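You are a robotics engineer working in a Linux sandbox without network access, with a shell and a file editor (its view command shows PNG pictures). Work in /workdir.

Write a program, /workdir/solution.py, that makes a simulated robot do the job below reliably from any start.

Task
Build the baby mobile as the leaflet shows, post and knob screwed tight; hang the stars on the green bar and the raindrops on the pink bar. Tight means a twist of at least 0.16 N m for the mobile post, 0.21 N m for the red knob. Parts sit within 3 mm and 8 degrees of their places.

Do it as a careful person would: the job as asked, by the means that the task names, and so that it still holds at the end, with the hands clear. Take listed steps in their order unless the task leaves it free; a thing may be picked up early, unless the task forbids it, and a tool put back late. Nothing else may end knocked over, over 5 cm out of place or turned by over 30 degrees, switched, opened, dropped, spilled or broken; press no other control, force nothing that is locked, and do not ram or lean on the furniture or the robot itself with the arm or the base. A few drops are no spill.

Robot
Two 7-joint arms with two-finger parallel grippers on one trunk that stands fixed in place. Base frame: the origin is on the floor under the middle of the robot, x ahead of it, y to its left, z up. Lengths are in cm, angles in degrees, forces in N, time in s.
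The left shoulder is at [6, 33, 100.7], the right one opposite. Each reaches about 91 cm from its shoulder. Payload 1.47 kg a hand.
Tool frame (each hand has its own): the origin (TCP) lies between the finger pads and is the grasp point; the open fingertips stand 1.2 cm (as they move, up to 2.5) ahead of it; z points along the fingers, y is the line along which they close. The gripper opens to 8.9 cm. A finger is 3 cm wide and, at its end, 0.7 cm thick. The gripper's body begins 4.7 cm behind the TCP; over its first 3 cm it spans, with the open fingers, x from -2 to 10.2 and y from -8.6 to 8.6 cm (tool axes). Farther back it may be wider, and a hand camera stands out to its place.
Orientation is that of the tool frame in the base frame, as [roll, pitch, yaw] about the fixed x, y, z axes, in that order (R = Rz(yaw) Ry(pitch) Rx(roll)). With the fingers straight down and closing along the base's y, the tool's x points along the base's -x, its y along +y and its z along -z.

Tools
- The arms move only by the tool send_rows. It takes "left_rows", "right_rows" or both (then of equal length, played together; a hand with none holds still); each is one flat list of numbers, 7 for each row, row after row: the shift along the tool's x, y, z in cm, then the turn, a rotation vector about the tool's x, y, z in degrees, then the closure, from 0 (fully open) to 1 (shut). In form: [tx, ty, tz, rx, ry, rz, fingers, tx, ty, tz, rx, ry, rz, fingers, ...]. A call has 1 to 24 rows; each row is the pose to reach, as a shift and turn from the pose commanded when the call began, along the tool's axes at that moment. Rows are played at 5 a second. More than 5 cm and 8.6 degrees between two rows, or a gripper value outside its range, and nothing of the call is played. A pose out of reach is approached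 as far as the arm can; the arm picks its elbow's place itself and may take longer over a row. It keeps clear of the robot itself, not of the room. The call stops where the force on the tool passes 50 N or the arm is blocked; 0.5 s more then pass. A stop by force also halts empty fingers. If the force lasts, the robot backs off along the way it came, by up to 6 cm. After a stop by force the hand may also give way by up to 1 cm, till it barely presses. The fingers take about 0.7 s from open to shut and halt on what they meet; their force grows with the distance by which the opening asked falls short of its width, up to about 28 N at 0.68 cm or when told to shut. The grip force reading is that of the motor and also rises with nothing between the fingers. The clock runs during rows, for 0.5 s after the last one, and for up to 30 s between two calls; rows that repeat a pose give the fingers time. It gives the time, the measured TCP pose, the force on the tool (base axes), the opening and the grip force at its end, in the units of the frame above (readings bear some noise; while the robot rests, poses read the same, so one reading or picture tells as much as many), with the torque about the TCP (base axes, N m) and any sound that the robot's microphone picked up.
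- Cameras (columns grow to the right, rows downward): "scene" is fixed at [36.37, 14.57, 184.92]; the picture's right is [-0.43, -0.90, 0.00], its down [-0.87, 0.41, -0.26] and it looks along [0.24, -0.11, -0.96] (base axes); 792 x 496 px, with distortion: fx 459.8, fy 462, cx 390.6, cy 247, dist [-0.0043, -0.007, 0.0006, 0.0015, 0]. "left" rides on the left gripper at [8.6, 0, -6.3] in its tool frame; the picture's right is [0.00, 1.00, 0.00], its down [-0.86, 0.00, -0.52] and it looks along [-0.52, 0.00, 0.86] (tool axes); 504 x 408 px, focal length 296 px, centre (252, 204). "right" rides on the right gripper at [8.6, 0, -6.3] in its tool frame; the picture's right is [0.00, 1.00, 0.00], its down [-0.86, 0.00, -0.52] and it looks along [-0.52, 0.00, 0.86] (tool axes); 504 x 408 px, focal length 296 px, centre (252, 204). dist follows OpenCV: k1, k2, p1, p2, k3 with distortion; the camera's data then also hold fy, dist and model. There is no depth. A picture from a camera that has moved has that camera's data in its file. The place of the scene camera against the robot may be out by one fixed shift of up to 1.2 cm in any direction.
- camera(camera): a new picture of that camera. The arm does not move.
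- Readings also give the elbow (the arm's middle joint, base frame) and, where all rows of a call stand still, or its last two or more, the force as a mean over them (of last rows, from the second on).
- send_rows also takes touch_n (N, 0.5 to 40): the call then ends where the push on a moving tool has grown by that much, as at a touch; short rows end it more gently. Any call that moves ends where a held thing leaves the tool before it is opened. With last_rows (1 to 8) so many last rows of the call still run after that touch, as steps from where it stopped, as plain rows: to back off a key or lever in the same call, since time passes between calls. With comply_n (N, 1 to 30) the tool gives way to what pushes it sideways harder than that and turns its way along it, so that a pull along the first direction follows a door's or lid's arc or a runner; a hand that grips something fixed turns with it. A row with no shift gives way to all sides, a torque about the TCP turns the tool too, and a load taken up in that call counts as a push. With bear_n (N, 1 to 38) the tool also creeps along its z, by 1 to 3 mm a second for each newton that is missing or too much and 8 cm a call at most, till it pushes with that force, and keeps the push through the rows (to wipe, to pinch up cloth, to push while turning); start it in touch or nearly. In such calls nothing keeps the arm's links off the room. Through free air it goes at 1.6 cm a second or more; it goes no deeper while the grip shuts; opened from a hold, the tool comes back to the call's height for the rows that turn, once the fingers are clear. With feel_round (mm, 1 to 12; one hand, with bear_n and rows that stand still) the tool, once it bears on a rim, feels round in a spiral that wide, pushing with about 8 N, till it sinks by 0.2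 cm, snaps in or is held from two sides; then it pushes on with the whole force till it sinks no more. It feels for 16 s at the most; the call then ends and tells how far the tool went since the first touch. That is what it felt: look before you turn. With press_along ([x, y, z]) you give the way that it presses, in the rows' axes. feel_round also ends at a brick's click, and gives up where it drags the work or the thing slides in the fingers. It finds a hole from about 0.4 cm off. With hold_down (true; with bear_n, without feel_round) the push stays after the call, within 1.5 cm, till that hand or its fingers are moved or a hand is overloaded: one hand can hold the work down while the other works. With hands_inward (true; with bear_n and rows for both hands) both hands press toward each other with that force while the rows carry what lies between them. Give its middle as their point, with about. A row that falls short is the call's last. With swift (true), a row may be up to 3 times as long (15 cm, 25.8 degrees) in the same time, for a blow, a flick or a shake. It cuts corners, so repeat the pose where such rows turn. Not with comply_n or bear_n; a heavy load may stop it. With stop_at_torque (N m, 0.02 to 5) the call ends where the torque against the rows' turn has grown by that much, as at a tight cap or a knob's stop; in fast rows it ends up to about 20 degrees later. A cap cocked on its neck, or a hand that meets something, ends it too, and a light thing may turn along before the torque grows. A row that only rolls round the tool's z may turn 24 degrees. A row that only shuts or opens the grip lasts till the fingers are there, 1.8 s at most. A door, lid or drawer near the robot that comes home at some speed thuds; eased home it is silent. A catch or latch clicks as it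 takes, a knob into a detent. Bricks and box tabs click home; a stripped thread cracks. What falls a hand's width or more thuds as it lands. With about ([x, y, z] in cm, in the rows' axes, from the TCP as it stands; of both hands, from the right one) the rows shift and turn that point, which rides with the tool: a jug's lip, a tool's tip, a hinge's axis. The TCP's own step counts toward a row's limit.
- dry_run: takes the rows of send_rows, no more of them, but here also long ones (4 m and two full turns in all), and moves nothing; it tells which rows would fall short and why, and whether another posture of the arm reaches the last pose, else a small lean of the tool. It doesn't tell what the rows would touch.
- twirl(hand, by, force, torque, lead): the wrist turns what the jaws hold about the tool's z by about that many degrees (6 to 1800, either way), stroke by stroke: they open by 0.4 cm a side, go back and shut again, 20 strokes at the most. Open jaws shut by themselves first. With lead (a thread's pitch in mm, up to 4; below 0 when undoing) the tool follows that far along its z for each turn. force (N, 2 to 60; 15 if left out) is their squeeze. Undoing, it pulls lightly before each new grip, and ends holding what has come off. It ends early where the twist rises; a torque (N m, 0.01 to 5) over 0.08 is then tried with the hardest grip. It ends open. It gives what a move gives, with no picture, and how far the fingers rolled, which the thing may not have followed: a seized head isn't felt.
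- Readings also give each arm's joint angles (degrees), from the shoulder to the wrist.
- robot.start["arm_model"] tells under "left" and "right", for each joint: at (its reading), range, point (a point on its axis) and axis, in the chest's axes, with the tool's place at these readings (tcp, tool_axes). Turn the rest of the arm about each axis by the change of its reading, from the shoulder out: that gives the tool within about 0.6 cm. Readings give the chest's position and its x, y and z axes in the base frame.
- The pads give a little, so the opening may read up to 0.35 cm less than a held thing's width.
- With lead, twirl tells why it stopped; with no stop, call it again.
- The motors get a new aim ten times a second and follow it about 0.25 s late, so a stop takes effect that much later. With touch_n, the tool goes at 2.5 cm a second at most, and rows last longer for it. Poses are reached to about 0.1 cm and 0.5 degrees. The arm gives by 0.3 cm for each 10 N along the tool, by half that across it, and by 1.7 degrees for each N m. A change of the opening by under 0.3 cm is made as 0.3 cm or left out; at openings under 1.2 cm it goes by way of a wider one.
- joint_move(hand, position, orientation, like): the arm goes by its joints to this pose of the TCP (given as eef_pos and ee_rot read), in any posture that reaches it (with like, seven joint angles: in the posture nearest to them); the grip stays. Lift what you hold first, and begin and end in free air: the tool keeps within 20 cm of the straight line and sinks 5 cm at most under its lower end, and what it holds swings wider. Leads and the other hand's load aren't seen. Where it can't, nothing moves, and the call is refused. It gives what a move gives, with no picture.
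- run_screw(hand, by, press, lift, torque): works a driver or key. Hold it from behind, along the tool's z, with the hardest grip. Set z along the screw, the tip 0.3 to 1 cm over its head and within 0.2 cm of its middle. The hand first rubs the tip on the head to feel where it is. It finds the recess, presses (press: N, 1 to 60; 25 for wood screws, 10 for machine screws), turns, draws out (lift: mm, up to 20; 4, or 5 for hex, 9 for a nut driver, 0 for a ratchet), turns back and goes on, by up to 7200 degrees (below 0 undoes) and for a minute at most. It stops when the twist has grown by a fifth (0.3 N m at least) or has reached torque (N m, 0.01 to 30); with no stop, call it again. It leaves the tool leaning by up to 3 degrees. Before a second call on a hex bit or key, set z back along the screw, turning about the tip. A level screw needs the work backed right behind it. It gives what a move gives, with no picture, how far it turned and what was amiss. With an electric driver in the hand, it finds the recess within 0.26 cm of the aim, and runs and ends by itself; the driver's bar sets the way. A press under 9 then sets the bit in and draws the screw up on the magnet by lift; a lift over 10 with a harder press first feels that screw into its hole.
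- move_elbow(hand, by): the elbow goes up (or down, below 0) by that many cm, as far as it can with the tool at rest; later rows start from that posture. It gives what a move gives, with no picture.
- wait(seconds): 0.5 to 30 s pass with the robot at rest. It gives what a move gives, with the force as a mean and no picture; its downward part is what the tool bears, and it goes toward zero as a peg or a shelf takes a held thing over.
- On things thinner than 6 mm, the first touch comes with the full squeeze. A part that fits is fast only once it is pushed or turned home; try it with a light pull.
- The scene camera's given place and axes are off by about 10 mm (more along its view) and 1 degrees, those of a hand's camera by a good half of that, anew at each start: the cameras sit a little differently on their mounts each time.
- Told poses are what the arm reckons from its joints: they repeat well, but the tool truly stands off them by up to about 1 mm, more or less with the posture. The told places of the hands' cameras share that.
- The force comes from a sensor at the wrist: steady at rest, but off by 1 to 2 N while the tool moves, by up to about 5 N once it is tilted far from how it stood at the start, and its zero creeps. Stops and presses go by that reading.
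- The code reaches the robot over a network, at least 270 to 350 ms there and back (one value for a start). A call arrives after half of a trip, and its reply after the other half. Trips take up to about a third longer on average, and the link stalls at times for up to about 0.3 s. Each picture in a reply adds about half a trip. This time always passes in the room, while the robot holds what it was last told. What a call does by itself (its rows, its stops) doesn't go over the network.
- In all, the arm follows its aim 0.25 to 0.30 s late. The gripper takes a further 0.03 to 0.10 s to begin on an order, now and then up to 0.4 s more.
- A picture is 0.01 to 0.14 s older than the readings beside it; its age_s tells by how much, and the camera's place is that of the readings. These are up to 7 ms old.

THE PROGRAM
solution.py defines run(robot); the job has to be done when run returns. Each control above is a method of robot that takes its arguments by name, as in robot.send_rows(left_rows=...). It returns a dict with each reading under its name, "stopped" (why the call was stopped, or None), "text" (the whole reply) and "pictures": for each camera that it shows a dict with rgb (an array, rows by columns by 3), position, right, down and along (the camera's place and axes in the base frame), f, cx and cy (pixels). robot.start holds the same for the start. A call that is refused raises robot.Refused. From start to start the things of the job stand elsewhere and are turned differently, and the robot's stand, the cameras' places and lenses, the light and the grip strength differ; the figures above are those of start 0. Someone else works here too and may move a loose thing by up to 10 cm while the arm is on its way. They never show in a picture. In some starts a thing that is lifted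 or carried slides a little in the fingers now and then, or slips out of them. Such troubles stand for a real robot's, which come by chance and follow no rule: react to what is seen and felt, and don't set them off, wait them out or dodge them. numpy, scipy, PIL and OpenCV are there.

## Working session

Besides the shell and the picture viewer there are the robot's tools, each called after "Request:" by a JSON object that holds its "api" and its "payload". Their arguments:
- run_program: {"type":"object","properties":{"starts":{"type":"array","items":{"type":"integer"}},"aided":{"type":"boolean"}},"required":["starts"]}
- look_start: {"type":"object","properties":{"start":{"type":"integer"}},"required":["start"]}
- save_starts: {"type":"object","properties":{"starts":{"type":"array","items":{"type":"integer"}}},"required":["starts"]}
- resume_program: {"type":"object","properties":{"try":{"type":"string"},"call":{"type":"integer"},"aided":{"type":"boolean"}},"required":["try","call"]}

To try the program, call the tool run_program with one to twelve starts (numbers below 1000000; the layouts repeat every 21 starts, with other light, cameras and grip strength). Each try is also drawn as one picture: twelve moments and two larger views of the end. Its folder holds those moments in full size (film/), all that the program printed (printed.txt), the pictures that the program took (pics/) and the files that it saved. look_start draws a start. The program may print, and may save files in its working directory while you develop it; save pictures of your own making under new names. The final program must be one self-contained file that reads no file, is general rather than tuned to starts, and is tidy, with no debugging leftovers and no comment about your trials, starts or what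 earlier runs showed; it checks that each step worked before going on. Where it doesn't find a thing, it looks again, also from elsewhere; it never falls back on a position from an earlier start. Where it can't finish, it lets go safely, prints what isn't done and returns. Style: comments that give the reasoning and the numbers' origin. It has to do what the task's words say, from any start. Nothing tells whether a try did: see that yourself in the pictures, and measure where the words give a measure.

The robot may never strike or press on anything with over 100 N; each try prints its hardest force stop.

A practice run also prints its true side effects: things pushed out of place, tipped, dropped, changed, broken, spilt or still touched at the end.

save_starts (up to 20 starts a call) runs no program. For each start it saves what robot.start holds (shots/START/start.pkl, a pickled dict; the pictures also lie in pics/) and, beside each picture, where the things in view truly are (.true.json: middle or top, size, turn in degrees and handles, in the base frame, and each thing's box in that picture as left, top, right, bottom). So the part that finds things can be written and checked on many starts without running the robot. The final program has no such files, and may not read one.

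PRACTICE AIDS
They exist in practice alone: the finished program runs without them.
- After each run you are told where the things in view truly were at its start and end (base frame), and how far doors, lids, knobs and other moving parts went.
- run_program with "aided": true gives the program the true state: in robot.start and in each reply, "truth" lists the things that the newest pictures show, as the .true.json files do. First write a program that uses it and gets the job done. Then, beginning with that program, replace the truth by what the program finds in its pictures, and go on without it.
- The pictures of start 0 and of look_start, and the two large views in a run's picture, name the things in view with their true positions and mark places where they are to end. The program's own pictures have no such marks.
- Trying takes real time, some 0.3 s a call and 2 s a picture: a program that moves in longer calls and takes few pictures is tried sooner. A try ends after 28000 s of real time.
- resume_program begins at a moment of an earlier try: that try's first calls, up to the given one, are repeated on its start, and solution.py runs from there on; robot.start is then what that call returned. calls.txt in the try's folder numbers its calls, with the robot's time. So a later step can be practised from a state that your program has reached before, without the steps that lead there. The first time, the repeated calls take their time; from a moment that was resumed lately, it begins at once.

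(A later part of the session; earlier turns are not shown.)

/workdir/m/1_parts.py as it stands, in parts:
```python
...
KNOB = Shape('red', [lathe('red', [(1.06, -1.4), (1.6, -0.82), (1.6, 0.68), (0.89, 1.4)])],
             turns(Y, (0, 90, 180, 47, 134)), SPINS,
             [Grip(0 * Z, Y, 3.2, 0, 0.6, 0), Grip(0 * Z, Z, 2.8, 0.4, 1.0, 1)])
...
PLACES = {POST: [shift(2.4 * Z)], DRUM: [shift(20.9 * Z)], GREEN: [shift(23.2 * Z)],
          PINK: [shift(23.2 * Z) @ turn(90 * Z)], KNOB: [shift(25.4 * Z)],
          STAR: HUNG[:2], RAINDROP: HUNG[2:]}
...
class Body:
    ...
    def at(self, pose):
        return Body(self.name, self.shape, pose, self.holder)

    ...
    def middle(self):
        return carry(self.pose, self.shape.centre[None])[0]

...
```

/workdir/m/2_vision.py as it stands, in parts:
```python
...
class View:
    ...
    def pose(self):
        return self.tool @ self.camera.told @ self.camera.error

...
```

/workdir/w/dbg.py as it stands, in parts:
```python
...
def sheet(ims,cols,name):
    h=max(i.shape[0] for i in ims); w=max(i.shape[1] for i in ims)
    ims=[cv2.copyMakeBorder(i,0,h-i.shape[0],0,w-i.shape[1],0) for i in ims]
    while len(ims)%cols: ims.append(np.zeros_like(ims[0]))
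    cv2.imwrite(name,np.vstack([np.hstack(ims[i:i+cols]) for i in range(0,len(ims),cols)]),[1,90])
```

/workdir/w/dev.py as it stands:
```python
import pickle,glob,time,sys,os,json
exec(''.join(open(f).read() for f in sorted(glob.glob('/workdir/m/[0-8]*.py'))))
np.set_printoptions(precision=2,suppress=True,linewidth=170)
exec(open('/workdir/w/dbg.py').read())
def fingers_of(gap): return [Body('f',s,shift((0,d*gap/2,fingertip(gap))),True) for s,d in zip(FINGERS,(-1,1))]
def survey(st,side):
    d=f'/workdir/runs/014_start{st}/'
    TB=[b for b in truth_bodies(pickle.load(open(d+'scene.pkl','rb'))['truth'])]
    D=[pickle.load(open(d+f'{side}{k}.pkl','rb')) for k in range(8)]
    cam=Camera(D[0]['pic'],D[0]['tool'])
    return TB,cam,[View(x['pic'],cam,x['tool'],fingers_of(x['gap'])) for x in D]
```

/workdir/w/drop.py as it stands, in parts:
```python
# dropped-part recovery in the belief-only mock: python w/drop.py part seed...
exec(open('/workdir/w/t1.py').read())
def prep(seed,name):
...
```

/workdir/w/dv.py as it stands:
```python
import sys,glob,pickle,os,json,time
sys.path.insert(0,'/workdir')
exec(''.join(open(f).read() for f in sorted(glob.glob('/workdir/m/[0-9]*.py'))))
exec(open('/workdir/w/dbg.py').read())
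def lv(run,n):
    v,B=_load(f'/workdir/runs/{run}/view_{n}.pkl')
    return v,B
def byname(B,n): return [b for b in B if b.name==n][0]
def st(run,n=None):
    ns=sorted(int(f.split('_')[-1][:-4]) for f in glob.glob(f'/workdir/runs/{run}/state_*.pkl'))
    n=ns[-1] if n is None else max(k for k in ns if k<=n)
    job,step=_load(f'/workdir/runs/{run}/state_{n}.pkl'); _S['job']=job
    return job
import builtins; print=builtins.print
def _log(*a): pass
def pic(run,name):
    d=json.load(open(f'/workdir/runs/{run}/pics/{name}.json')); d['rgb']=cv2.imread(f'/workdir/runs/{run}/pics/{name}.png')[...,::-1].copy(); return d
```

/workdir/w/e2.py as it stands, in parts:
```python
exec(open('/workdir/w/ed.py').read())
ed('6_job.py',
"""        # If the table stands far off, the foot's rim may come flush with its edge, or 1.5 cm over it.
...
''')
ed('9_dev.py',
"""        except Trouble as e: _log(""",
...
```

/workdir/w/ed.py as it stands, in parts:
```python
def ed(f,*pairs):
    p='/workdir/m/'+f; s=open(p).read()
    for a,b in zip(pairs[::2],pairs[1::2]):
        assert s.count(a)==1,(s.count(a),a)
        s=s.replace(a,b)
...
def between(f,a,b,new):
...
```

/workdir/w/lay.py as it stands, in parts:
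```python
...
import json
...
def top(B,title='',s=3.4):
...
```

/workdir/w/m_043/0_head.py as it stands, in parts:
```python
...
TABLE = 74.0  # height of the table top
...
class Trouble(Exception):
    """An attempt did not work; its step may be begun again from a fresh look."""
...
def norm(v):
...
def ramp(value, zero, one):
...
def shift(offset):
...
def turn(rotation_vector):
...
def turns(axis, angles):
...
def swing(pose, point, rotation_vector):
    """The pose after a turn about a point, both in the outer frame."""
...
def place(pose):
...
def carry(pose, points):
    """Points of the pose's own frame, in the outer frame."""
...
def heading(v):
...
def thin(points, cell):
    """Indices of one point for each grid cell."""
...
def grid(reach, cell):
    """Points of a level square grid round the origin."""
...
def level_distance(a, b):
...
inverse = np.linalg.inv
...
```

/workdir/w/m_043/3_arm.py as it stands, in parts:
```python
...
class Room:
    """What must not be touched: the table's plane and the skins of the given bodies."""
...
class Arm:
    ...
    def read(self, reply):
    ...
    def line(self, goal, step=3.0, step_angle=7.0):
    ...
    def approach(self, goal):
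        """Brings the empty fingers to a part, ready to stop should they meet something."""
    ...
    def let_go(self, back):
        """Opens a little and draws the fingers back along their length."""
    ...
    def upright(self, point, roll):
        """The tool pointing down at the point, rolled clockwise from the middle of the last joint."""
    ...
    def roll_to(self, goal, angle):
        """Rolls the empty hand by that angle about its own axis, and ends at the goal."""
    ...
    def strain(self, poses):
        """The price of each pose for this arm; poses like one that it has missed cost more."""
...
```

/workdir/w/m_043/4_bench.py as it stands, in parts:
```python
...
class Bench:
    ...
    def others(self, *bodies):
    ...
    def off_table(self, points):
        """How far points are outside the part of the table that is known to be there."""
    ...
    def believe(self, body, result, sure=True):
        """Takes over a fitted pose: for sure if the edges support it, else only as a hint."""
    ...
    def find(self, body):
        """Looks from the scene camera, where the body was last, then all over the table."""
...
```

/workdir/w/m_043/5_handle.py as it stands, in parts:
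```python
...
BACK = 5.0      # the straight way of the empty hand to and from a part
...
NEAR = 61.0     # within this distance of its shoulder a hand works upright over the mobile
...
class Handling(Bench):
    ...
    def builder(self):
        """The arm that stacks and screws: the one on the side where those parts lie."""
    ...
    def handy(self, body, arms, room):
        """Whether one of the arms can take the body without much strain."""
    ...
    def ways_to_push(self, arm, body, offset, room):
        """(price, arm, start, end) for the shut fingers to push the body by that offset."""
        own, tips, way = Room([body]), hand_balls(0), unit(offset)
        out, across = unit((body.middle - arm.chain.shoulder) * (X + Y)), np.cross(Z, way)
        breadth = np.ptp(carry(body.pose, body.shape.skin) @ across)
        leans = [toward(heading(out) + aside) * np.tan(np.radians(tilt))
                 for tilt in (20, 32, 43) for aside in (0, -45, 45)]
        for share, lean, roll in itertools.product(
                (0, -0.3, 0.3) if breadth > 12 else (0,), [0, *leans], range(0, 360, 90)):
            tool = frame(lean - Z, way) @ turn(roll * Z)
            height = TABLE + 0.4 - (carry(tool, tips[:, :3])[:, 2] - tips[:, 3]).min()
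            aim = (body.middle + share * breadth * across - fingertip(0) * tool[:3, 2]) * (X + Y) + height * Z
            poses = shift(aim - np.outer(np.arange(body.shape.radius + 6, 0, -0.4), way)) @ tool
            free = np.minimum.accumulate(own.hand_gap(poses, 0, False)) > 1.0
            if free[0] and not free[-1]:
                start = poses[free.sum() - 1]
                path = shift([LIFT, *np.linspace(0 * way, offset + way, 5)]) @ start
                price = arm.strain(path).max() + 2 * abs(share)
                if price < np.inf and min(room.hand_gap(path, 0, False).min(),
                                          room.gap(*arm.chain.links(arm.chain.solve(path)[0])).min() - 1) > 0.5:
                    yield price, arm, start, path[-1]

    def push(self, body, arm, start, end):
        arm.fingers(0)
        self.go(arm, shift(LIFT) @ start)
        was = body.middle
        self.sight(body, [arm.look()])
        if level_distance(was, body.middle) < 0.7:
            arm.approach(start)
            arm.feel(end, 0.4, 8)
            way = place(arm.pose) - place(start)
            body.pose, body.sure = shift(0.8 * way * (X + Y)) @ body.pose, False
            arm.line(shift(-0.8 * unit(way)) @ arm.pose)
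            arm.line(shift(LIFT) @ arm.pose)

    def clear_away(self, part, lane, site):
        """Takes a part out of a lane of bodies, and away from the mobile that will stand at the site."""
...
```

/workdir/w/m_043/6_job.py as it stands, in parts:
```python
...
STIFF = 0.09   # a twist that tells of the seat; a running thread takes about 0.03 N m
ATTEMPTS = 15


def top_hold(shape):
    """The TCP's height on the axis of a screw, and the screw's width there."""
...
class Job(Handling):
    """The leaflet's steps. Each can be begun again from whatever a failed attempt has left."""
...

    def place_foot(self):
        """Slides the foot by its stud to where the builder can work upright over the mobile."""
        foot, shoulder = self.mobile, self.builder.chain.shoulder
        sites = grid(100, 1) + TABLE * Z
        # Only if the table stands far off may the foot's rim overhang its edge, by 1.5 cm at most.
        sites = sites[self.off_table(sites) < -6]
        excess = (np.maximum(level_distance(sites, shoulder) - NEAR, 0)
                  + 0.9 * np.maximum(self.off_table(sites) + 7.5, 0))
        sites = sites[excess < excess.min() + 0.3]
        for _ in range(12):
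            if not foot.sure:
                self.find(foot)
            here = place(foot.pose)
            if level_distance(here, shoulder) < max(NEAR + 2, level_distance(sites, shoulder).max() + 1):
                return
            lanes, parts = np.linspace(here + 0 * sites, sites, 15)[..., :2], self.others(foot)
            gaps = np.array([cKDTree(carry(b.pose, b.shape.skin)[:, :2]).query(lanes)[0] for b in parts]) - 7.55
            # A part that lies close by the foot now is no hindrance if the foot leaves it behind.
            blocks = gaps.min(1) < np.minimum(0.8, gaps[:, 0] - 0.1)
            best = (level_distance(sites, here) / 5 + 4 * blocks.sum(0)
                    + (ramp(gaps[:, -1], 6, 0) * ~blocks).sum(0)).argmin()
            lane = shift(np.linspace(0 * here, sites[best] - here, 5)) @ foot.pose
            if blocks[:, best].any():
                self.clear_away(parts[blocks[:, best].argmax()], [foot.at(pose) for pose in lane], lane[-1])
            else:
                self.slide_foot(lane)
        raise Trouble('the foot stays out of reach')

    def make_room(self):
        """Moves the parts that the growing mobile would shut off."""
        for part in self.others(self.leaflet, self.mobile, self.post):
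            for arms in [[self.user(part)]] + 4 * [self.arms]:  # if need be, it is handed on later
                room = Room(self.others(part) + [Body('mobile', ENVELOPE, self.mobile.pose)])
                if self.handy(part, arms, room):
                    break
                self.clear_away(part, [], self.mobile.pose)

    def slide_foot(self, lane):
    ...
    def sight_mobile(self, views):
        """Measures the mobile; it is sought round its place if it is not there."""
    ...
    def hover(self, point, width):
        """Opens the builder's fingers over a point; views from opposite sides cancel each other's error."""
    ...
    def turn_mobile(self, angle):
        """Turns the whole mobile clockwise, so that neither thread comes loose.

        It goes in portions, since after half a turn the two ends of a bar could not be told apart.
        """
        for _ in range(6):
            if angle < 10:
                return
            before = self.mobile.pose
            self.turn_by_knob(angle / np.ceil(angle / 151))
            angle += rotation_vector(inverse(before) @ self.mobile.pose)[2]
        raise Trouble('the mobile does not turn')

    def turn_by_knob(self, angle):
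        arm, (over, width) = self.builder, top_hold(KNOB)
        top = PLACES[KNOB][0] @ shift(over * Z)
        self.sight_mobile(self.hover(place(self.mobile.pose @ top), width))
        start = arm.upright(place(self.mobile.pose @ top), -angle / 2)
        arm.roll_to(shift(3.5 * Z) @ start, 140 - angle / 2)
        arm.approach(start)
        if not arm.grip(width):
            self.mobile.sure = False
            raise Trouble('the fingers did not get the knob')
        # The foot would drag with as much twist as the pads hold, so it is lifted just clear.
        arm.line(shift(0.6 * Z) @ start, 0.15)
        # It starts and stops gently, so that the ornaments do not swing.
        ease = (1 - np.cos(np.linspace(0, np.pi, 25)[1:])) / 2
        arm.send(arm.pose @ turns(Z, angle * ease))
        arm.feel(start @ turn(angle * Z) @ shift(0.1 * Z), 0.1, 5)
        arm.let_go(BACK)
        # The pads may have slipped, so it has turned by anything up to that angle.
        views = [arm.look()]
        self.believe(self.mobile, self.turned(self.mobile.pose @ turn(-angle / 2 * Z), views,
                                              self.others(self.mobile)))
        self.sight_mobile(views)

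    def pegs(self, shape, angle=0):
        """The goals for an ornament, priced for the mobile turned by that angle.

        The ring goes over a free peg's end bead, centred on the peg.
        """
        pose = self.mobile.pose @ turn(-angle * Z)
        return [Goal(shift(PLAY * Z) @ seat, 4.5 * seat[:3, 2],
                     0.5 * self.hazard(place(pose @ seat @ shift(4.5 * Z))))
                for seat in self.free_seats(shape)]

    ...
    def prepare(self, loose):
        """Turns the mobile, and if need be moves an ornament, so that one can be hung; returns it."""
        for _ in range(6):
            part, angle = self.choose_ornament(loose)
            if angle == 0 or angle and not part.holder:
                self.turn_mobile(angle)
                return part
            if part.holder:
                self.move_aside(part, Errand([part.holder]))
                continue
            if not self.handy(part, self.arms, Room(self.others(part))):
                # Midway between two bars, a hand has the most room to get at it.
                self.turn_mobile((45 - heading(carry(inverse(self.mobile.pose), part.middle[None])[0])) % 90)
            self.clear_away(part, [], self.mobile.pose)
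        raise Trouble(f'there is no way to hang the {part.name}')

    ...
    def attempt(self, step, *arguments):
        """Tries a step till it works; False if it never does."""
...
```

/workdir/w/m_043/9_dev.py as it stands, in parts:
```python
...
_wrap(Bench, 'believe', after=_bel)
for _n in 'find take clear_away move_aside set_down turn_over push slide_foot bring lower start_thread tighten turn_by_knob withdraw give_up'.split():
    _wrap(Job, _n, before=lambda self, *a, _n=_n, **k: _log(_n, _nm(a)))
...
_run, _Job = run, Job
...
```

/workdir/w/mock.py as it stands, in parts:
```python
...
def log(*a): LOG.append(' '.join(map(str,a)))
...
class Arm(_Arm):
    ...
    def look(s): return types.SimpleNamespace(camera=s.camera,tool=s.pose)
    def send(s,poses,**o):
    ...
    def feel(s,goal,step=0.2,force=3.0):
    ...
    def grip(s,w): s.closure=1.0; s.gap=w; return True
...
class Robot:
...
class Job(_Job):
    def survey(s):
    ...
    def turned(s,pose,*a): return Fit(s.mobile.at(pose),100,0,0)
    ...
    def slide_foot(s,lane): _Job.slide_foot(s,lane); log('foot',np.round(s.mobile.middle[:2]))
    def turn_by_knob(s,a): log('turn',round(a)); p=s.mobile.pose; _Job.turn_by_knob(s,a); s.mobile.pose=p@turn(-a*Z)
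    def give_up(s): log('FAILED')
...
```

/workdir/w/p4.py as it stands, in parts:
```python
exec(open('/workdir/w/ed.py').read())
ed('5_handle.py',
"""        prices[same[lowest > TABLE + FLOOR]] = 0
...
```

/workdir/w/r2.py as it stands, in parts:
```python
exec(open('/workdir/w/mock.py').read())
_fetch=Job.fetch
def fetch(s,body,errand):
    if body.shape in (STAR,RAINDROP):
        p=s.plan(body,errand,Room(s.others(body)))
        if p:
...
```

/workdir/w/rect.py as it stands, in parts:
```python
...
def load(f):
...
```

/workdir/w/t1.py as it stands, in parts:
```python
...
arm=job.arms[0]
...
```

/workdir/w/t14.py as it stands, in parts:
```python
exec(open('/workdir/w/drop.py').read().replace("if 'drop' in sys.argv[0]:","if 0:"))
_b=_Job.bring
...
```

```bash
cd /workdir; awk -F'[][ ]' '$2>=794' runs/043_start170/log.txt | grep -v "in hand" | cut -c1-200 | head -120; cat > w/t7.py <<'E'
exec(open('/workdir/w/dv.py').read())
src=open('/workdir/w/lay.py').read().split('\n',1)[1].split('def layout')[0]; exec(src)
ims=[]
for n in (846,924,1279):
    j=st('043_start170',n); ims.append(top(j.others(),str(n),4))
sheet(ims,3,'w/o.jpg')
E
OMP_NUM_THREADS=1 python w/t7.py
```

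```text
Done: looking round.
Done: finding the parts.
Done: placing the foot.
Done: making room.
Done: screwing the post tight.
Done: stacking the drum.
Trying again: the green bar slipped out of the fingers.
Done: stacking the green bar.
Done: stacking the pink bar.
[794 1351s]   believe foot True sup 0.94 n 1027 [66.59 21.28 74.11] [-0.1 -0.  29.9]  
[794 1351s]   misfit knob [ 0.01 -0.01 -0.16] [-0.6  0.2  0.2] 
Done: screwing the knob tight.
[794 1351s] === STEP 9 hang 
[794 1351s]   choose star [ 68.27 -22.27  74.84] 120
[794 1351s] turn_by_knob 120.00
[804 1372s]   mobile [66.54 21.31 74.1 ] [ 0.   0.  29.8] 
[813 1386s]   grip left True 3.18/3.2 26.0 [ 66.58  21.28 101.42] [-179.7    0.2   48.7] F [ 1.8 -0.7  0.7]
[820 1400s]   believe foot True sup 0.93 n 583 [66.55 21.16 74.08] [ -0.   -0.3 -88.9]  
[820 1400s]   mobile [66.56 21.31 74.06] [  0.    0.  -88.9] 
[820 1400s] take right star 
[826 1414s]   believe star True sup 0.77 n 142 [ 70.43 -22.    74.79] [ 0.  -0.2  6.1]  
[829 1419s]   believe star True sup 0.85 n 310 [ 70.41 -22.02  74.77] [ 0.1 -0.4  6.2]  
[835 1430s]   grip right True 3.55/3.6 25.6 [ 70.46 -22.05  76.74] [-179.9   -0.4    5.8] F [-1.2 -0.2  0. ]
[840 1435s]   believe star True sup 0.86 n 90 [-0.25  0.01  2.1 ] [-179.8   -0.4    0. ] held 
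[840 1435s] bring right 
[845 1446s]    SOUND ['heard: thud']
[845 1446s]   send {} stopped in row 3 (right hand): the held thing left [70.39  3.53 97.27] [  49.8  -89.9 -138.8] F [-0.8 -0.2 -0.5] T [ 0.15 -0.02 -0.17] h=0.73
[845 1446s] TROUBLE the right arm did not arrive: stopped in row 3 (right hand): the held thing left the tool; the commanded pose is now the measured one < play < travel < go < bring < hang
Trying again: the right arm did not arrive: stopped in row 3 (right hand): the held thing left the tool; the commanded pose is now the measured one.
[845 1446s] withdraw left
[845 1446s] withdraw right
[846 1447s] === STEP 9 hang 
[846 1447s] find star
[855 1470s]   believe star True sup 0.85 n 249 [72.92 14.02 74.86] [ 0.1  0.1 55. ]  
[855 1470s]   choose star [ 81.92 -32.83  74.78] 0
[855 1470s] take right star 
[861 1490s]   believe star True sup 0.86 n 180 [ 83.97 -32.97  74.8 ] [-0.  -0.  -7.7]  
[864 1495s]   believe star True sup 0.83 n 351 [ 83.95 -32.99  74.79] [-0.1 -0.1 -8. ]  
[870 1505s]   grip right True 3.55/3.6 25.8 [ 82.58 -32.75  76.97] [180.  -15.1  -8.2] F [-1.1 -0.5 -0.3]
[875 1510s]   believe star True sup 0.80 n 117 [0.66 0.   2.51] [-179.3  -17.3   -0.9] held 
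[875 1510s] bring right 
[883 1525s]   believe star True sup 0.88 n 125 [0.71 0.   2.47] [-179.6  -15.    -0.9] held 
[883 1525s]   mobile [66.57 21.22 73.99] [  0.    0.  -88.7] 
[889 1537s]   mobile [66.6  21.27 73.95] [  0.    0.  -88.8] 
[896 1545s]   misfit star [-0.23 -0.04 -0.08] [-0.6 -1.5  0.9] 
Done: hanging the first star.
[896 1545s] === STEP 10 hang 
[896 1545s]   choose star [71.57 12.09 74.87] None
[896 1545s] turn_by_knob 17.77
[907 1570s]   mobile [66.56 21.27 74.07] [  0.    0.  -88.9] 
[916 1584s]   grip left True 3.18/3.2 26.0 [ 66.57  21.25 101.43] [179.9   0.   -1.9] F [ 0.1 -0.3  0.4]
[923 1598s]   believe foot True sup 0.93 n 547 [66.52 21.3  74.1 ] [   0.1   -0.  -106.9]  
[923 1598s]   mobile [66.45 21.34 74.08] [   0.     0.  -106.9] 
[923 1598s] clear_away star  
[923 1598s] move_aside star  
[923 1598s] TROUBLE the star is out of reach < free < move_aside < clear_away < prepare < hang
Trying again: the star is out of reach.
[923 1598s] withdraw left
[924 1611s] withdraw right
[924 1611s] === STEP 10 hang 
[924 1611s]   choose star [71.57 12.09 74.87] None
[924 1611s] turn_by_knob 89.19
[933 1626s]   mobile [66.49 21.33 74.13] [   0.     0.  -106.9] 
[942 1640s]   grip left True 3.18/3.2 25.2 [ 66.49  21.35 101.37] [179.7  -0.4  34.1] F [0.  0.3 0.3]
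[949 1655s]   believe foot True sup 0.91 n 503 [66.78 20.83 74.1 ] [  0.2   0.3 163.6]  
[949 1655s]   mobile [66.69 20.98 74.08] [  0.    0.  163.6] 
[949 1655s] clear_away star  
[949 1655s] move_aside star  
[949 1655s] push star right  
[956 1683s]   believe star True sup 0.83 n 137 [72.87 13.98 74.78] [ 0.1 -0.1 55.2]  
[961 1695s]   send {'touch_n': 8} stopped in row 16 (right hand): the force on the t [70.99 10.48 77.65] [-160.3  -39.3   49.5] F [-1.  -0.6 -0.1] T [ 0.17 -0.11 -0.08] 
[963 1697s]   choose star [68.55 14.38 74.77] None
[963 1697s] turn_by_knob 12.79
[974 1721s]   mobile [66.57 21.23 74.14] [  0.    0.  163.5] 
[983 1735s]   grip left True 3.11/3.2 26.1 [ 66.52  21.25 101.49] [179.9   0.   -4.5] F [0.7 2.  0.1]
[990 1748s]   believe foot True sup 0.92 n 516 [66.99 21.04 74.06] [  0.1   0.2 153.4]  
[990 1748s]   mobile [66.93 21.11 74.04] [  0.    0.  153.4] 
[990 1748s] clear_away star  
[990 1748s] find star
[999 1770s]   believe star True sup 0.84 n 230 [71.69 13.21 74.85] [ 0.1  0.1 38.2]  
[999 1770s] move_aside star  
[999 1770s] push star right  
[1005 1799s]   believe star True sup 0.90 n 90 [71.55 13.21 74.8 ] [-0.1 -0.1 37. ]  
[1010 1810s]   send {'touch_n': 8} stopped in row 13 (right hand): the force on the t [70.76  9.57 77.33] [-136.7    4.7  -15.4] F [-1.8  0.1  2.6] T [ 0.14 -0.1  -0.08] 
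[1012 1812s]   choose star [66.66 12.8  74.8 ] None
[1012 1812s] turn_by_knob 20.27
[1024 1836s]   mobile [66.92 21.18 74.13] [  0.    0.  153.4] 
[1033 1851s]   grip left True 3.18/3.2 25.2 [ 66.95  21.24 101.34] [179.9   0.1  -1.1] F [-0.6  0.1  0.2]
[1040 1865s]   believe foot True sup 0.88 n 477 [67.26 20.85 74.08] [ -0.1   0.1 133.3]  
[1040 1865s]   mobile [67.18 20.89 74.05] [  0.    0.  133.3] 
[1040 1865s] clear_away star  
[1040 1865s] find star
[1051 1888s]   believe star True sup 0.86 n 211 [71.66 12.8  74.85] [ 0.   0.1 32.7]  
[1051 1888s] move_aside star  
[1051 1888s] push star right  
[1058 1916s]   believe star True sup 0.84 n 168 [71.56 12.69 74.77] [ 0.1 -0.1 32.6]  
[1063 1926s]    TEXT send_rows ['stops so far: 1, the hardest at 50 N']
[1063 1926s]   send {'touch_n': 8} stopped in row 13 (right hand): the force on the t [69.88  9.48 77.58] [-173.3  -42.5   70.1] F [-1.1 -0.7  0.8] T [ 0.15 -0.12 -0.09] 
[1064 1927s]    TEXT send_rows ['stops so far: 1, the hardest at 50 N']
[1065 1928s]    TEXT send_rows ['stops so far: 1, the hardest at 50 N']
[1065 1928s]   choose star [66.59 12.32 74.76] None
[1065 1928s] clear_away star  
[1065 1928s] find star
[1066 1937s]    TEXT send_rows ['stops so far: 1, the hardest at 50 N']
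[1067 1939s]    TEXT joint_move ['stops so far: 1, the hardest at 50 N']
[1069 1948s]    TEXT send_rows ['stops so far: 1, the hardest at 50 N']
[1070 1949s]    TEXT send_rows ['stops so far: 1, the hardest at 50 N']
[1072 1952s]    TEXT wait ['stops so far: 1, the hardest at 50 N']
[1074 1956s]    TEXT send_rows ['stops so far: 1, the hardest at 50 N']
[1076 1958s]    TEXT wait ['stops so far: 1, the hardest at 50 N']
[1077 1958s]   believe star True sup 0.90 n 220 [70.89 12.69 74.81] [-0.   0.2 30.1]  
[1077 1958s] move_aside star  
[1077 1958s] push star right  
[1078 1977s]    TEXT send_rows ['stops so far: 1, the hardest at 50 N']
[1079 1978s]    TEXT send_rows ['stops so far: 1, the hardest at 50 N']
[1080 1980s]    TEXT joint_move ['stops so far: 1, the hardest at 50 N']
[1081 1986s]    TEXT send_rows ['stops so far: 1, the hardest at 50 N']
[1083 1989s]    TEXT wait ['stops so far: 1, the hardest at 50 N']
[1084 1989s]   believe star True sup 0.88 n 83 [70.64 12.68 74.81] [-0.1 -0.1 29.7]  
[1085 1993s]    TEXT send_rows ['stops so far: 1, the hardest at 50 N']
```

View /workdir/w/o.jpg

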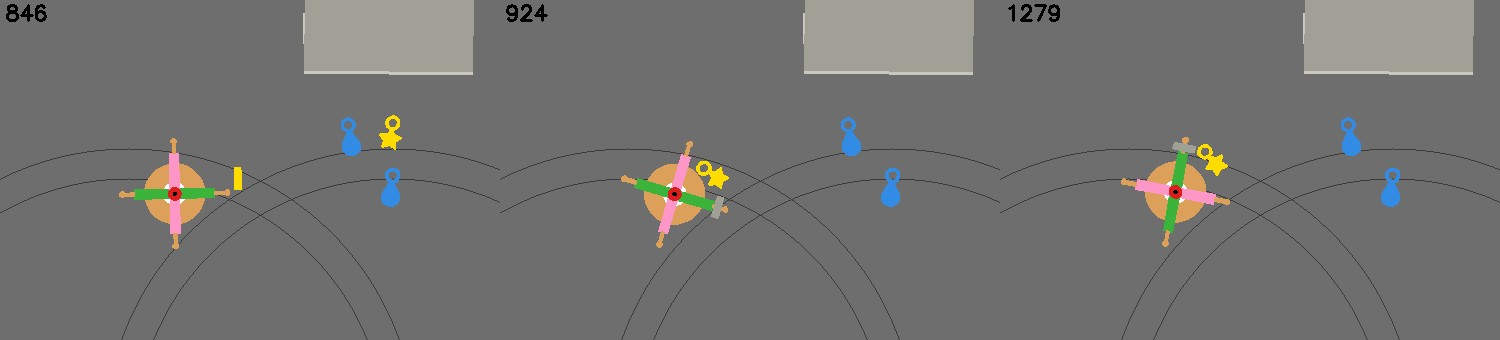

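```bash
cd /workdir; cat > w/e1.py <<'E'
exec(open('/workdir/w/ed.py').read())
between('6_job.py','    def place_foot(self):','    def make_room(self):','''    def sites(self):
        """Places for the foot where the builder can work upright over the mobile."""
        sites = grid(100, 1) + TABLE * Z
        # Only if the table stands far off may the foot's rim overhang its edge, by 1.5 cm at most.
        sites = sites[self.off_table(sites) < -6]
        excess = (np.maximum(level_distance(sites, self.builder.chain.shoulder) - NEAR, 0)
                  + 0.9 * np.maximum(self.off_table(sites) + 7.5, 0))
        return sites[excess < excess.min() + 0.3]

    def lanes(self, sites):
        """For each other thing and each site: whether it is in the foot's way, and their gap there."""
        lanes = np.linspace(place(self.mobile.pose) + 0 * sites, sites, 15)[..., :2]
        gaps = np.array([cKDTree(carry(body.pose, body.shape.skin)[:, :2]).query(lanes)[0]
                         for body in self.others(self.mobile)]) - 7.55
        # A part that lies close by the foot now is no hindrance if the foot leaves it behind.
        return gaps.min(1) < np.minimum(0.8, gaps[:, 0] - 0.1), gaps[:, -1]

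    def place_foot(self):
        """Slides the foot by its stud to one of the sites."""
        foot, shoulder, sites = self.mobile, self.builder.chain.shoulder, self.sites()
        for _ in range(12):
            if not foot.sure:
                self.find(foot)
            here = place(foot.pose)
            if level_distance(here, shoulder) < max(NEAR + 2, level_distance(sites, shoulder).max() + 1):
                return
            blocks, gaps = self.lanes(sites)
            best = (level_distance(sites, here) / 5 + 4 * blocks.sum(0)
                    + (ramp(gaps, 6, 0) * ~blocks).sum(0)).argmin()
            lane = shift(np.linspace(0 * here, sites[best] - here, 5)) @ foot.pose
            if blocks[:, best].any():
                self.clear_away(self.others(foot)[blocks[:, best].argmax()],
                                [foot.at(pose) for pose in lane], lane[-1])
            else:
                self.slide_foot(lane)
        raise Trouble('the foot stays out of reach')

''')
between('6_job.py','    def turn_by_knob(self, angle):','    def pegs(self','''    def move_mobile(self, angle, way=0 * X):
        """Lifts the mobile by its knob, or else by the post's stud, to turn it and carry it that way."""
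        arm, mobile, (over, width) = self.builder, self.mobile, top_hold(KNOB)
        top = PLACES[KNOB][0][2, 3] + over
        if self.knob in self.bodies:
            top, width = STUD
        self.sight_mobile(self.hover(place(mobile.pose) + top * Z, width))
        start = arm.upright(place(mobile.pose) + top * Z, -angle / 2)
        arm.roll_to(shift(3.5 * Z) @ start, 140 - angle / 2)
        arm.approach(start)
        if not arm.grip(width):
            mobile.sure = False
            raise Trouble('the fingers did not get the mobile')
        # A dragged foot would take as much twist as the pads hold, or would tip the mobile.
        lift = 0.6 + norm(way) / 25
        arm.line(shift(lift * Z) @ start, 0.15)
        # It starts and stops gently, so that the ornaments do not swing.
        ease = (1 - np.cos(np.linspace(0, np.pi, 25)[1:])) / 2
        arm.send(shift(np.outer(ease, way)) @ arm.pose @ turns(Z, angle * ease))
        arm.feel(shift((start[2, 3] - 0.1 - arm.pose[2, 3]) * Z) @ arm.pose, 0.1, 5)
        mobile.pose = shift((place(arm.pose) - place(start)) * (X + Y)) @ mobile.pose
        arm.let_go(BACK)
        # The pads may have slipped, so it has turned by anything up to that angle.
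        views = [arm.look()]
        self.believe(mobile, self.turned(mobile.pose @ turn(-angle / 2 * Z), views, self.others(mobile)))
        self.sight_mobile(views)

    def free(self, body):
        """A part that has fallen close by the mobile is freed by carrying the mobile off."""
        here, sites = place(self.mobile.pose), self.sites()
        sites = sites[level_distance(sites, here) < 20]
        if self.post not in self.bodies and 7 < level_distance(body.middle, here) < 22 and len(sites):
            blocks, gaps = self.lanes(sites)
            prices = ramp(gaps, 16, 0).sum(0) + level_distance(sites, here) / 50
            order = np.argsort(prices)
            sites = sites[order[~blocks.any(0)[order]]]
            for site in sites[np.sort(thin(sites, 4))[:8]]:
                mobile = self.mobile.at(shift(site - here) @ self.mobile.pose)
                if self.handy(body, self.arms, Room(self.others(body, self.mobile) + [mobile])):
                    return self.move_mobile(0, site - here)
        return super().free(body)

''')
ed('6_job.py','self.turn_by_knob(angle /','self.move_mobile(angle /',
'''ATTEMPTS = 15
''','''STUD = 26.8, 0.74  # the TCP's height that keeps the fingertips over the bars, and the stud's width
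ATTEMPTS = 15
''',
'''self.turn_mobile((45 - heading(carry(inverse(self.mobile.pose), part.middle[None])[0])) % 90)''',
'''bearing = heading(carry(inverse(self.mobile.pose), part.middle[None])[0])
                self.turn_mobile((55 - bearing) % 90 - 10)''')
ed('5_handle.py','''                price = arm.strain(path).max() + 2 * abs(share)
''','''                # Fingers that slant back over the part tend to wedge on top of it.
                price = arm.strain(path).max() + 2 * abs(share) + 3 * ramp(np.sum(lean * way), -0.35, -0.9)
''','arm.feel(end, 0.4, 8)','arm.feel(end, 0.2, 8)')
ed('9_dev.py','turn_by_knob withdraw','move_mobile withdraw')
E
python w/e1.py; python - <<'E'
s=open('/workdir/w/mock.py').read()
s=s.replace("def turn_by_knob(s,a): log('turn',round(a)); p=s.mobile.pose; _Job.turn_by_knob(s,a); s.mobile.pose=p@turn(-a*Z)","def move_mobile(s,a,w=0*X): log('turn',round(a),np.round(w[:2]) if w.any() else ''); p=s.mobile.pose; _Job.move_mobile(s,a,w); s.mobile.pose=shift(w)@p@turn(-a*Z)")
open('/workdir/w/mock.py','w').write(s)
s=open('/workdir/w/drop.py').read()
s=s.replace("exec(open('/workdir/w/t1.py').read())","""exec(open('/workdir/w/mock.py').read())
print=builtins.print
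def job_of(seed):
    r=Robot(); r.seed=seed; r.start=pickle.load(open(f'/workdir/shots/{seed%21}/start.pkl','rb')); r.rows=0; r.rng=np.random.default_rng(seed); r.drops=0
    j=Job(r); j.survey(); return j""")
open('/workdir/w/drop.py','w').write(s)
E
echo '{"views":1,"resume":["/workdir/runs/043_start170/state_924.pkl"]}' > w/cfg.json; ./mk.sh; sed -n '920,926p' runs/043_start170/calls.txt | cut -c1-150; cat w/dev.py | head
```

```text
2495 solution.py
920 1594.5 s send_rows
921 1596.2 s send_rows
922 1597.5 s wait
923 1597.8 s camera
924 1611.2 s send_rows
925 1616.6 s send_rows
926 1617.9 s wait
import pickle,glob,time,sys,os,json
exec(''.join(open(f).read() for f in sorted(glob.glob('/workdir/m/[0-8]*.py'))))
np.set_printoptions(precision=2,suppress=True,linewidth=170)
exec(open('/workdir/w/dbg.py').read())
def fingers_of(gap): return [Body('f',s,shift((0,d*gap/2,fingertip(gap))),True) for s,d in zip(FINGERS,(-1,1))]
def survey(st,side):
    d=f'/workdir/runs/014_start{st}/'
    TB=[b for b in truth_bodies(pickle.load(open(d+'scene.pkl','rb'))['truth'])]
    D=[pickle.load(open(d+f'{side}{k}.pkl','rb')) for k in range(8)]
    cam=Camera(D[0]['pic'],D[0]['tool'])
```

Request:
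{"api": "resume_program", "payload": {"try": "043_start170", "call": 924}}

```text
start 170: the program ran to its end; ended at 2099 s after 279 calls; force stops 0; side effects: none; picture: runs/044_start170/film.png
truly, at the start (base frame, cm): mobile foot middle [67.9, -6.7, 75.9], turned -178.0 degrees; mobile drum middle [85.4, 18.3, 75.5], turned -22.0 degrees; green cross bar middle [64.1, 29.7, 74.8], turned 94.0 degrees; pink cross bar middle [70.2, 21.0, 74.8], turned -90.0 degrees; wooden star middle [68.1, -22.3, 74.8], turned -84.0 degrees; wooden star middle [81.6, -32.7, 74.8], turned -98.0 degrees; wooden raindrop middle [68.1, -32.7, 74.8], turned -95.0 degrees; wooden raindrop middle [80.6, -22.5, 74.8], turned -81.0 degrees; mobile post middle [60.9, 7.8, 75.2], turned 138.0 degrees; red knob middle [74.9, 31.2, 75.4], turned 174.0 degrees
truly, at the end (base frame, cm): mobile foot middle [66.5, 38.4, 75.9], turned -100.0 degrees; mobile drum middle [66.5, 38.3, 94.9], turned 51.0 degrees; green cross bar middle [66.6, 38.4, 97.2], turned -47.0 degrees; pink cross bar middle [66.5, 38.4, 97.2], turned 41.0 degrees; wooden star middle [74.2, 29.9, 93.9], turned 43.0 degrees; wooden star middle [58.9, 46.8, 93.9], turned -137.0 degrees; wooden raindrop middle [75.1, 45.8, 93.4], turned 131.0 degrees; wooden raindrop middle [58.0, 30.7, 93.4], turned -48.0 degrees; mobile post middle [66.5, 38.4, 87.8], turned -91.0 degrees; red knob middle [66.5, 38.4, 99.4], turned 4.0 degrees
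```

```bash
cd /workdir; cut -c1-190 runs/044_start170/log.txt | grep -v "in hand" | head -70
```

```text
resumed /workdir/runs/043_start170/state_924.pkl 0.046855577202835966
Done: looking round.
Done: finding the parts.
Done: placing the foot.
Done: making room.
Done: screwing the post tight.
Done: stacking the drum.
Done: stacking the green bar.
Done: stacking the pink bar.
Done: screwing the knob tight.
Done: hanging the first star.
[924 1611s] === STEP 10 hang 
[924 1611s]   choose star [71.57 12.09 74.87] None
[924 1611s] clear_away star  
[924 1611s] move_aside star  
[924 1611s] move_mobile 0.00 
[933 1628s]   mobile [66.5  21.32 74.1 ] [   0.     0.  -106.9] 
[942 1642s]   grip left True 3.07/3.2 26.0 [ 66.46  21.33 101.35] [-179.8   -0.3  -10.7] F [-0.3 -0.5  0.4]
[949 1659s]   believe foot True sup 0.92 n 527 [66.37 39.17 74.07] [   0.2    0.  -107.2]  
[949 1659s]   mobile [66.26 39.19 74.04] [   0.     0.  -107.2] 
[949 1659s]   choose star [71.57 12.09 74.87] 180
[949 1659s] move_mobile 90.00
[959 1674s]   mobile [66.28 39.17 74.12] [   0.     0.  -107.4] 
[968 1688s]   grip left True 3.07/3.2 25.8 [ 66.3   39.22 101.42] [179.7   0.2  51.1] F [ 0.2 -0.1  0.2]
[975 1701s]   believe foot True sup 0.94 n 507 [66.57 39.03 74.09] [  0.1   0.2 162.9]  
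[975 1701s]   mobile [66.48 39.13 74.06] [  0.   0. 163.] 
[975 1701s] move_mobile 90.18
[985 1716s]   mobile [66.51 39.06 74.1 ] [  0.    0.  162.9] 
[994 1730s]   grip left True 3.07/3.2 25.7 [ 66.42  39.06 101.42] [179.9   0.   51.1] F [0.7 0.1 0.3]
[1001 1744s]   believe foot True sup 0.89 n 452 [66.63 38.63 74.1 ] [-0.2 -0.  73.1]  
[1001 1744s]   mobile [66.51 38.65 74.08] [ 0.   0.  73.1] 
[1001 1744s] take left star 
[1005 1752s]   believe star True sup 0.81 n 148 [72.91 13.92 74.78] [-0.  -0.2 55.1]  
[1008 1756s]   believe star True sup 0.86 n 315 [72.89 13.89 74.78] [-0.  -0.4 55. ]  
[1014 1767s]   grip left True 3.55/3.6 26.0 [72.9  13.88 76.71] [179.9  -0.3  55.2] F [0.4 0.3 0.3]
[1019 1772s]   believe star True sup 0.80 n 90 [-0.18 -0.02  2.04] [179.9  -0.3   0.2] held 
[1019 1772s] bring left 
[1027 1784s]   believe star True sup 0.86 n 96 [-0.2  -0.05  2.12] [179.9  -0.7   0.4] held 
[1027 1784s]   mobile [66.56 38.63 74.04] [ 0.   0.  73.1] 
[1033 1795s]   mobile [66.55 38.67 73.99] [ 0.   0.  73.1] 
[1040 1803s]   misfit star [-0.11 -0.03 -0.04] [0.  0.3 2. ] 
Done: hanging the second star.
[1040 1803s] === STEP 11 hang 
[1040 1803s]   choose raindrop [ 68.15 -32.87  74.76] 90
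[1040 1803s] move_mobile 90.00
[1051 1827s]   mobile [66.52 38.67 74.06] [ 0.   0.  72.7] 
[1058 1839s]   grip left True 3.07/3.2 25.7 [ 66.53  38.64 101.33] [-179.7    0.2   50.3] F [ 1.6 -0.3  0.4]
[1065 1853s]   believe foot True sup 0.90 n 489 [66.67 38.55 74.09] [ -0.2  -0.4 -17. ]  
[1065 1853s]   mobile [66.51 38.72 74.08] [  0.   0. -17.] 
[1065 1853s] take right raindrop 
[1071 1867s]   believe raindrop True sup 0.95 n 188 [ 71.02 -32.98  74.77] [ 0.  -0.1 -4.9]  
[1074 1870s]   believe raindrop True sup 0.97 n 403 [ 71.   -32.96  74.77] [ 0.1 -0.3 -4.9]  
[1080 1880s]   grip right True 4.59/4.6 25.9 [ 65.6  -32.44  76.79] [-179.8    0.   -19.7] F [-1.4 -0.1 -0.4]
[1085 1885s]   believe raindrop True sup 0.93 n 187 [ 5.33 -1.36  1.91] [-178.2    0.9  -14.5] held 
[1085 1885s] bring right 
[1093 1907s]   believe raindrop True sup 0.91 n 186 [ 5.95 -1.36  2.01] [-178.7    0.1  -14.4] held 
[1093 1907s]   mobile [66.54 38.71 74.  ] [  0.    0.  -17.3] 
[1099 1918s]   mobile [66.53 38.71 73.93] [  0.    0.  -17.4] 
[1106 1926s]   misfit raindrop [-0.17  0.05  0.06] [-1.9 -0.   1.2] 
Done: hanging the first raindrop.
[1106 1926s] === STEP 12 hang 
[1106 1926s]   choose raindrop [ 80.79 -22.5   74.8 ] 210
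[1106 1926s] move_mobile 105.00
[1118 1950s]   mobile [66.52 38.65 74.1 ] [  0.    0.  -17.1] 
[1127 1964s]   grip left True 3.15/3.2 25.3 [ 66.56  38.63 101.38] [-179.5   -0.2   58.3] F [0.4 0.1 0. ]
[1134 1978s]   believe foot True sup 0.88 n 395 [66.75 38.41 74.08] [   0.2   -0.  -114.4]  
[1134 1978s]   mobile [66.65 38.47 74.05] [   0.     0.  -114.3] 
[1134 1978s] move_mobile 113.10
[1144 1992s]   mobile [66.68 38.51 74.02] [   0.     0.  -114.8] 
[1153 2006s]   grip left True 3.18/3.2 26.1 [ 66.64  38.52 101.29] [179.7  -0.2  61.6] F [0.  0.3 0.3]
```

View /workdir/runs/044_start170/film.png

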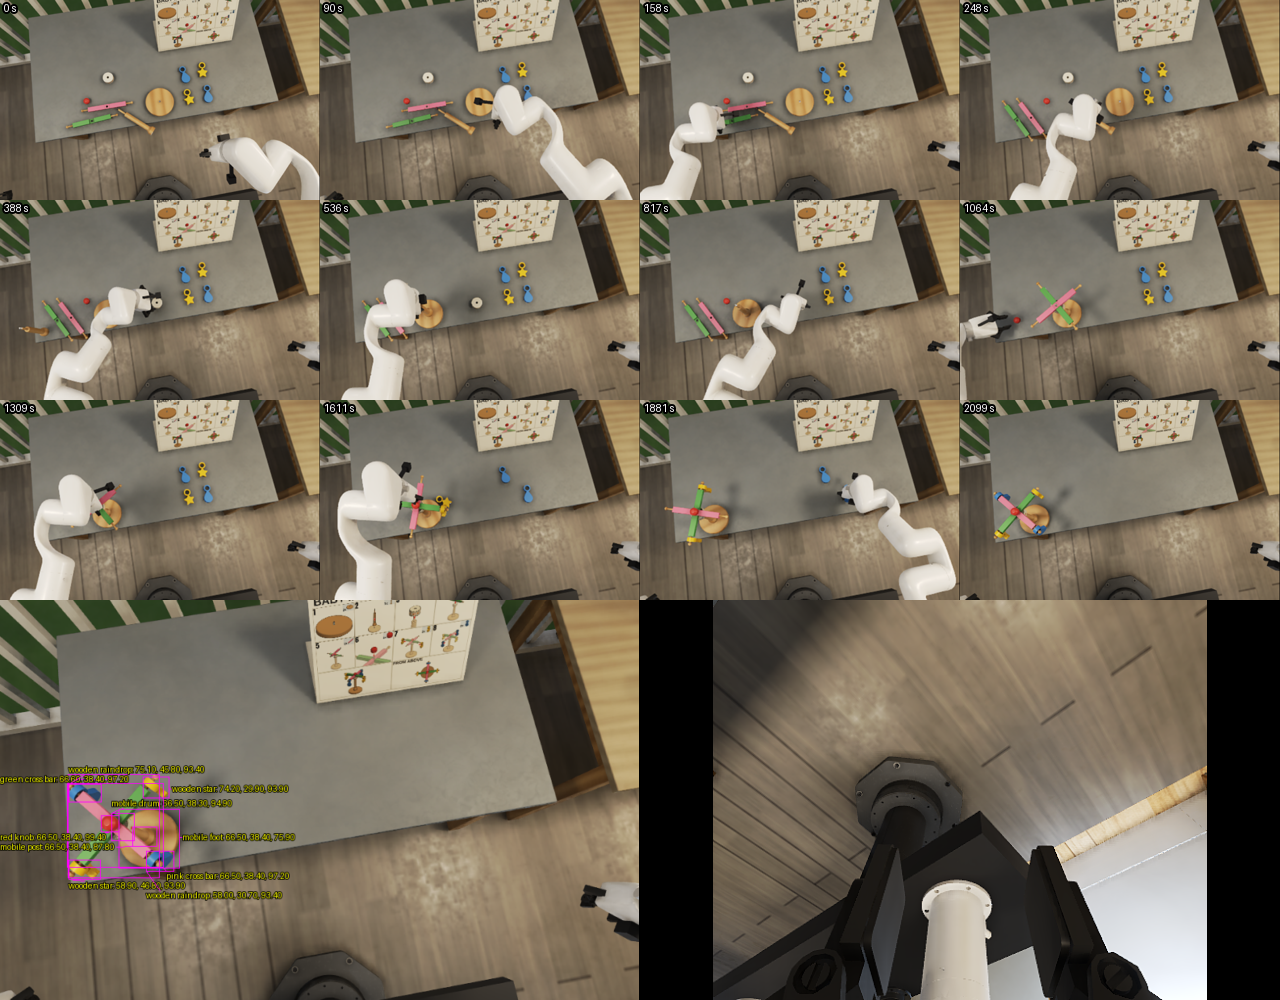

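```bash
cd /workdir; cat > w/e1.py <<'E'
exec(open('/workdir/w/ed.py').read())
ed('6_job.py','prices = ramp(gaps, 16, 0).sum(0) + level_distance(sites, here) / 50','prices = ramp(gaps, 10, 0).sum(0) + level_distance(sites, here) / 25')
E
python w/e1.py; cat > w/x1.py <<'E'
job.move_mobile(0, np.array([0.5,-10,0]))
job.move_mobile(0, np.array([-0.5,9,0]))
job.attempt(job.screw, job.knob, 0.21)
E
echo '{"views":1,"resume":["/workdir/runs/043_start170/state_581.pkl"],"exp":"/workdir/w/x1.py"}' > w/cfg.json; sed -i '$d' w/x1.py; ./mk.sh; export OMP_NUM_THREADS=1; (nohup python w/drop.py knob,star,rain 0 14 > w/d1.txt 2>&1 &) ; (nohup python w/drop.py pink,green,drum 0 10 > w/d2.txt 2>&1 &); sleep 2; echo started
```

```text
2495 solution.py
started
```

Request:
{"api": "resume_program", "payload": {"try": "043_start170", "call": 581}}

```text
start 170: the program ran to its end; ended at 1104 s after 52 calls; force stops 0; side effects: none; picture: runs/045_start170/film.png
truly, at the start (base frame, cm): mobile foot middle [67.9, -6.7, 75.9], turned -178.0 degrees; mobile drum middle [85.4, 18.3, 75.5], turned -22.0 degrees; green cross bar middle [64.1, 29.7, 74.8], turned 94.0 degrees; pink cross bar middle [70.2, 21.0, 74.8], turned -90.0 degrees; wooden star middle [68.1, -22.3, 74.8], turned -84.0 degrees; wooden star middle [81.6, -32.7, 74.8], turned -98.0 degrees; wooden raindrop middle [68.1, -32.7, 74.8], turned -95.0 degrees; wooden raindrop middle [80.6, -22.5, 74.8], turned -81.0 degrees; mobile post middle [60.9, 7.8, 75.2], turned 138.0 degrees; red knob middle [74.9, 31.2, 75.4], turned 174.0 degrees
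truly, at the end (base frame, cm): mobile foot middle [66.8, 20.6, 75.9], turned 162.0 degrees; mobile drum middle [66.8, 20.6, 94.9], turned -31.0 degrees; green cross bar middle [66.8, 20.6, 97.2], turned -142.0 degrees; pink cross bar middle [66.9, 20.6, 97.2], turned -51.0 degrees; wooden star middle [68.1, -22.3, 74.8], turned -84.0 degrees; wooden star middle [81.6, -32.7, 74.8], turned -98.0 degrees; wooden raindrop middle [68.1, -32.7, 74.8], turned -95.0 degrees; wooden raindrop middle [80.6, -22.5, 74.8], turned -81.0 degrees; mobile post middle [66.8, 20.6, 87.8], turned 173.0 degrees; red knob middle [74.9, 31.2, 75.4], turned 174.0 degrees
```

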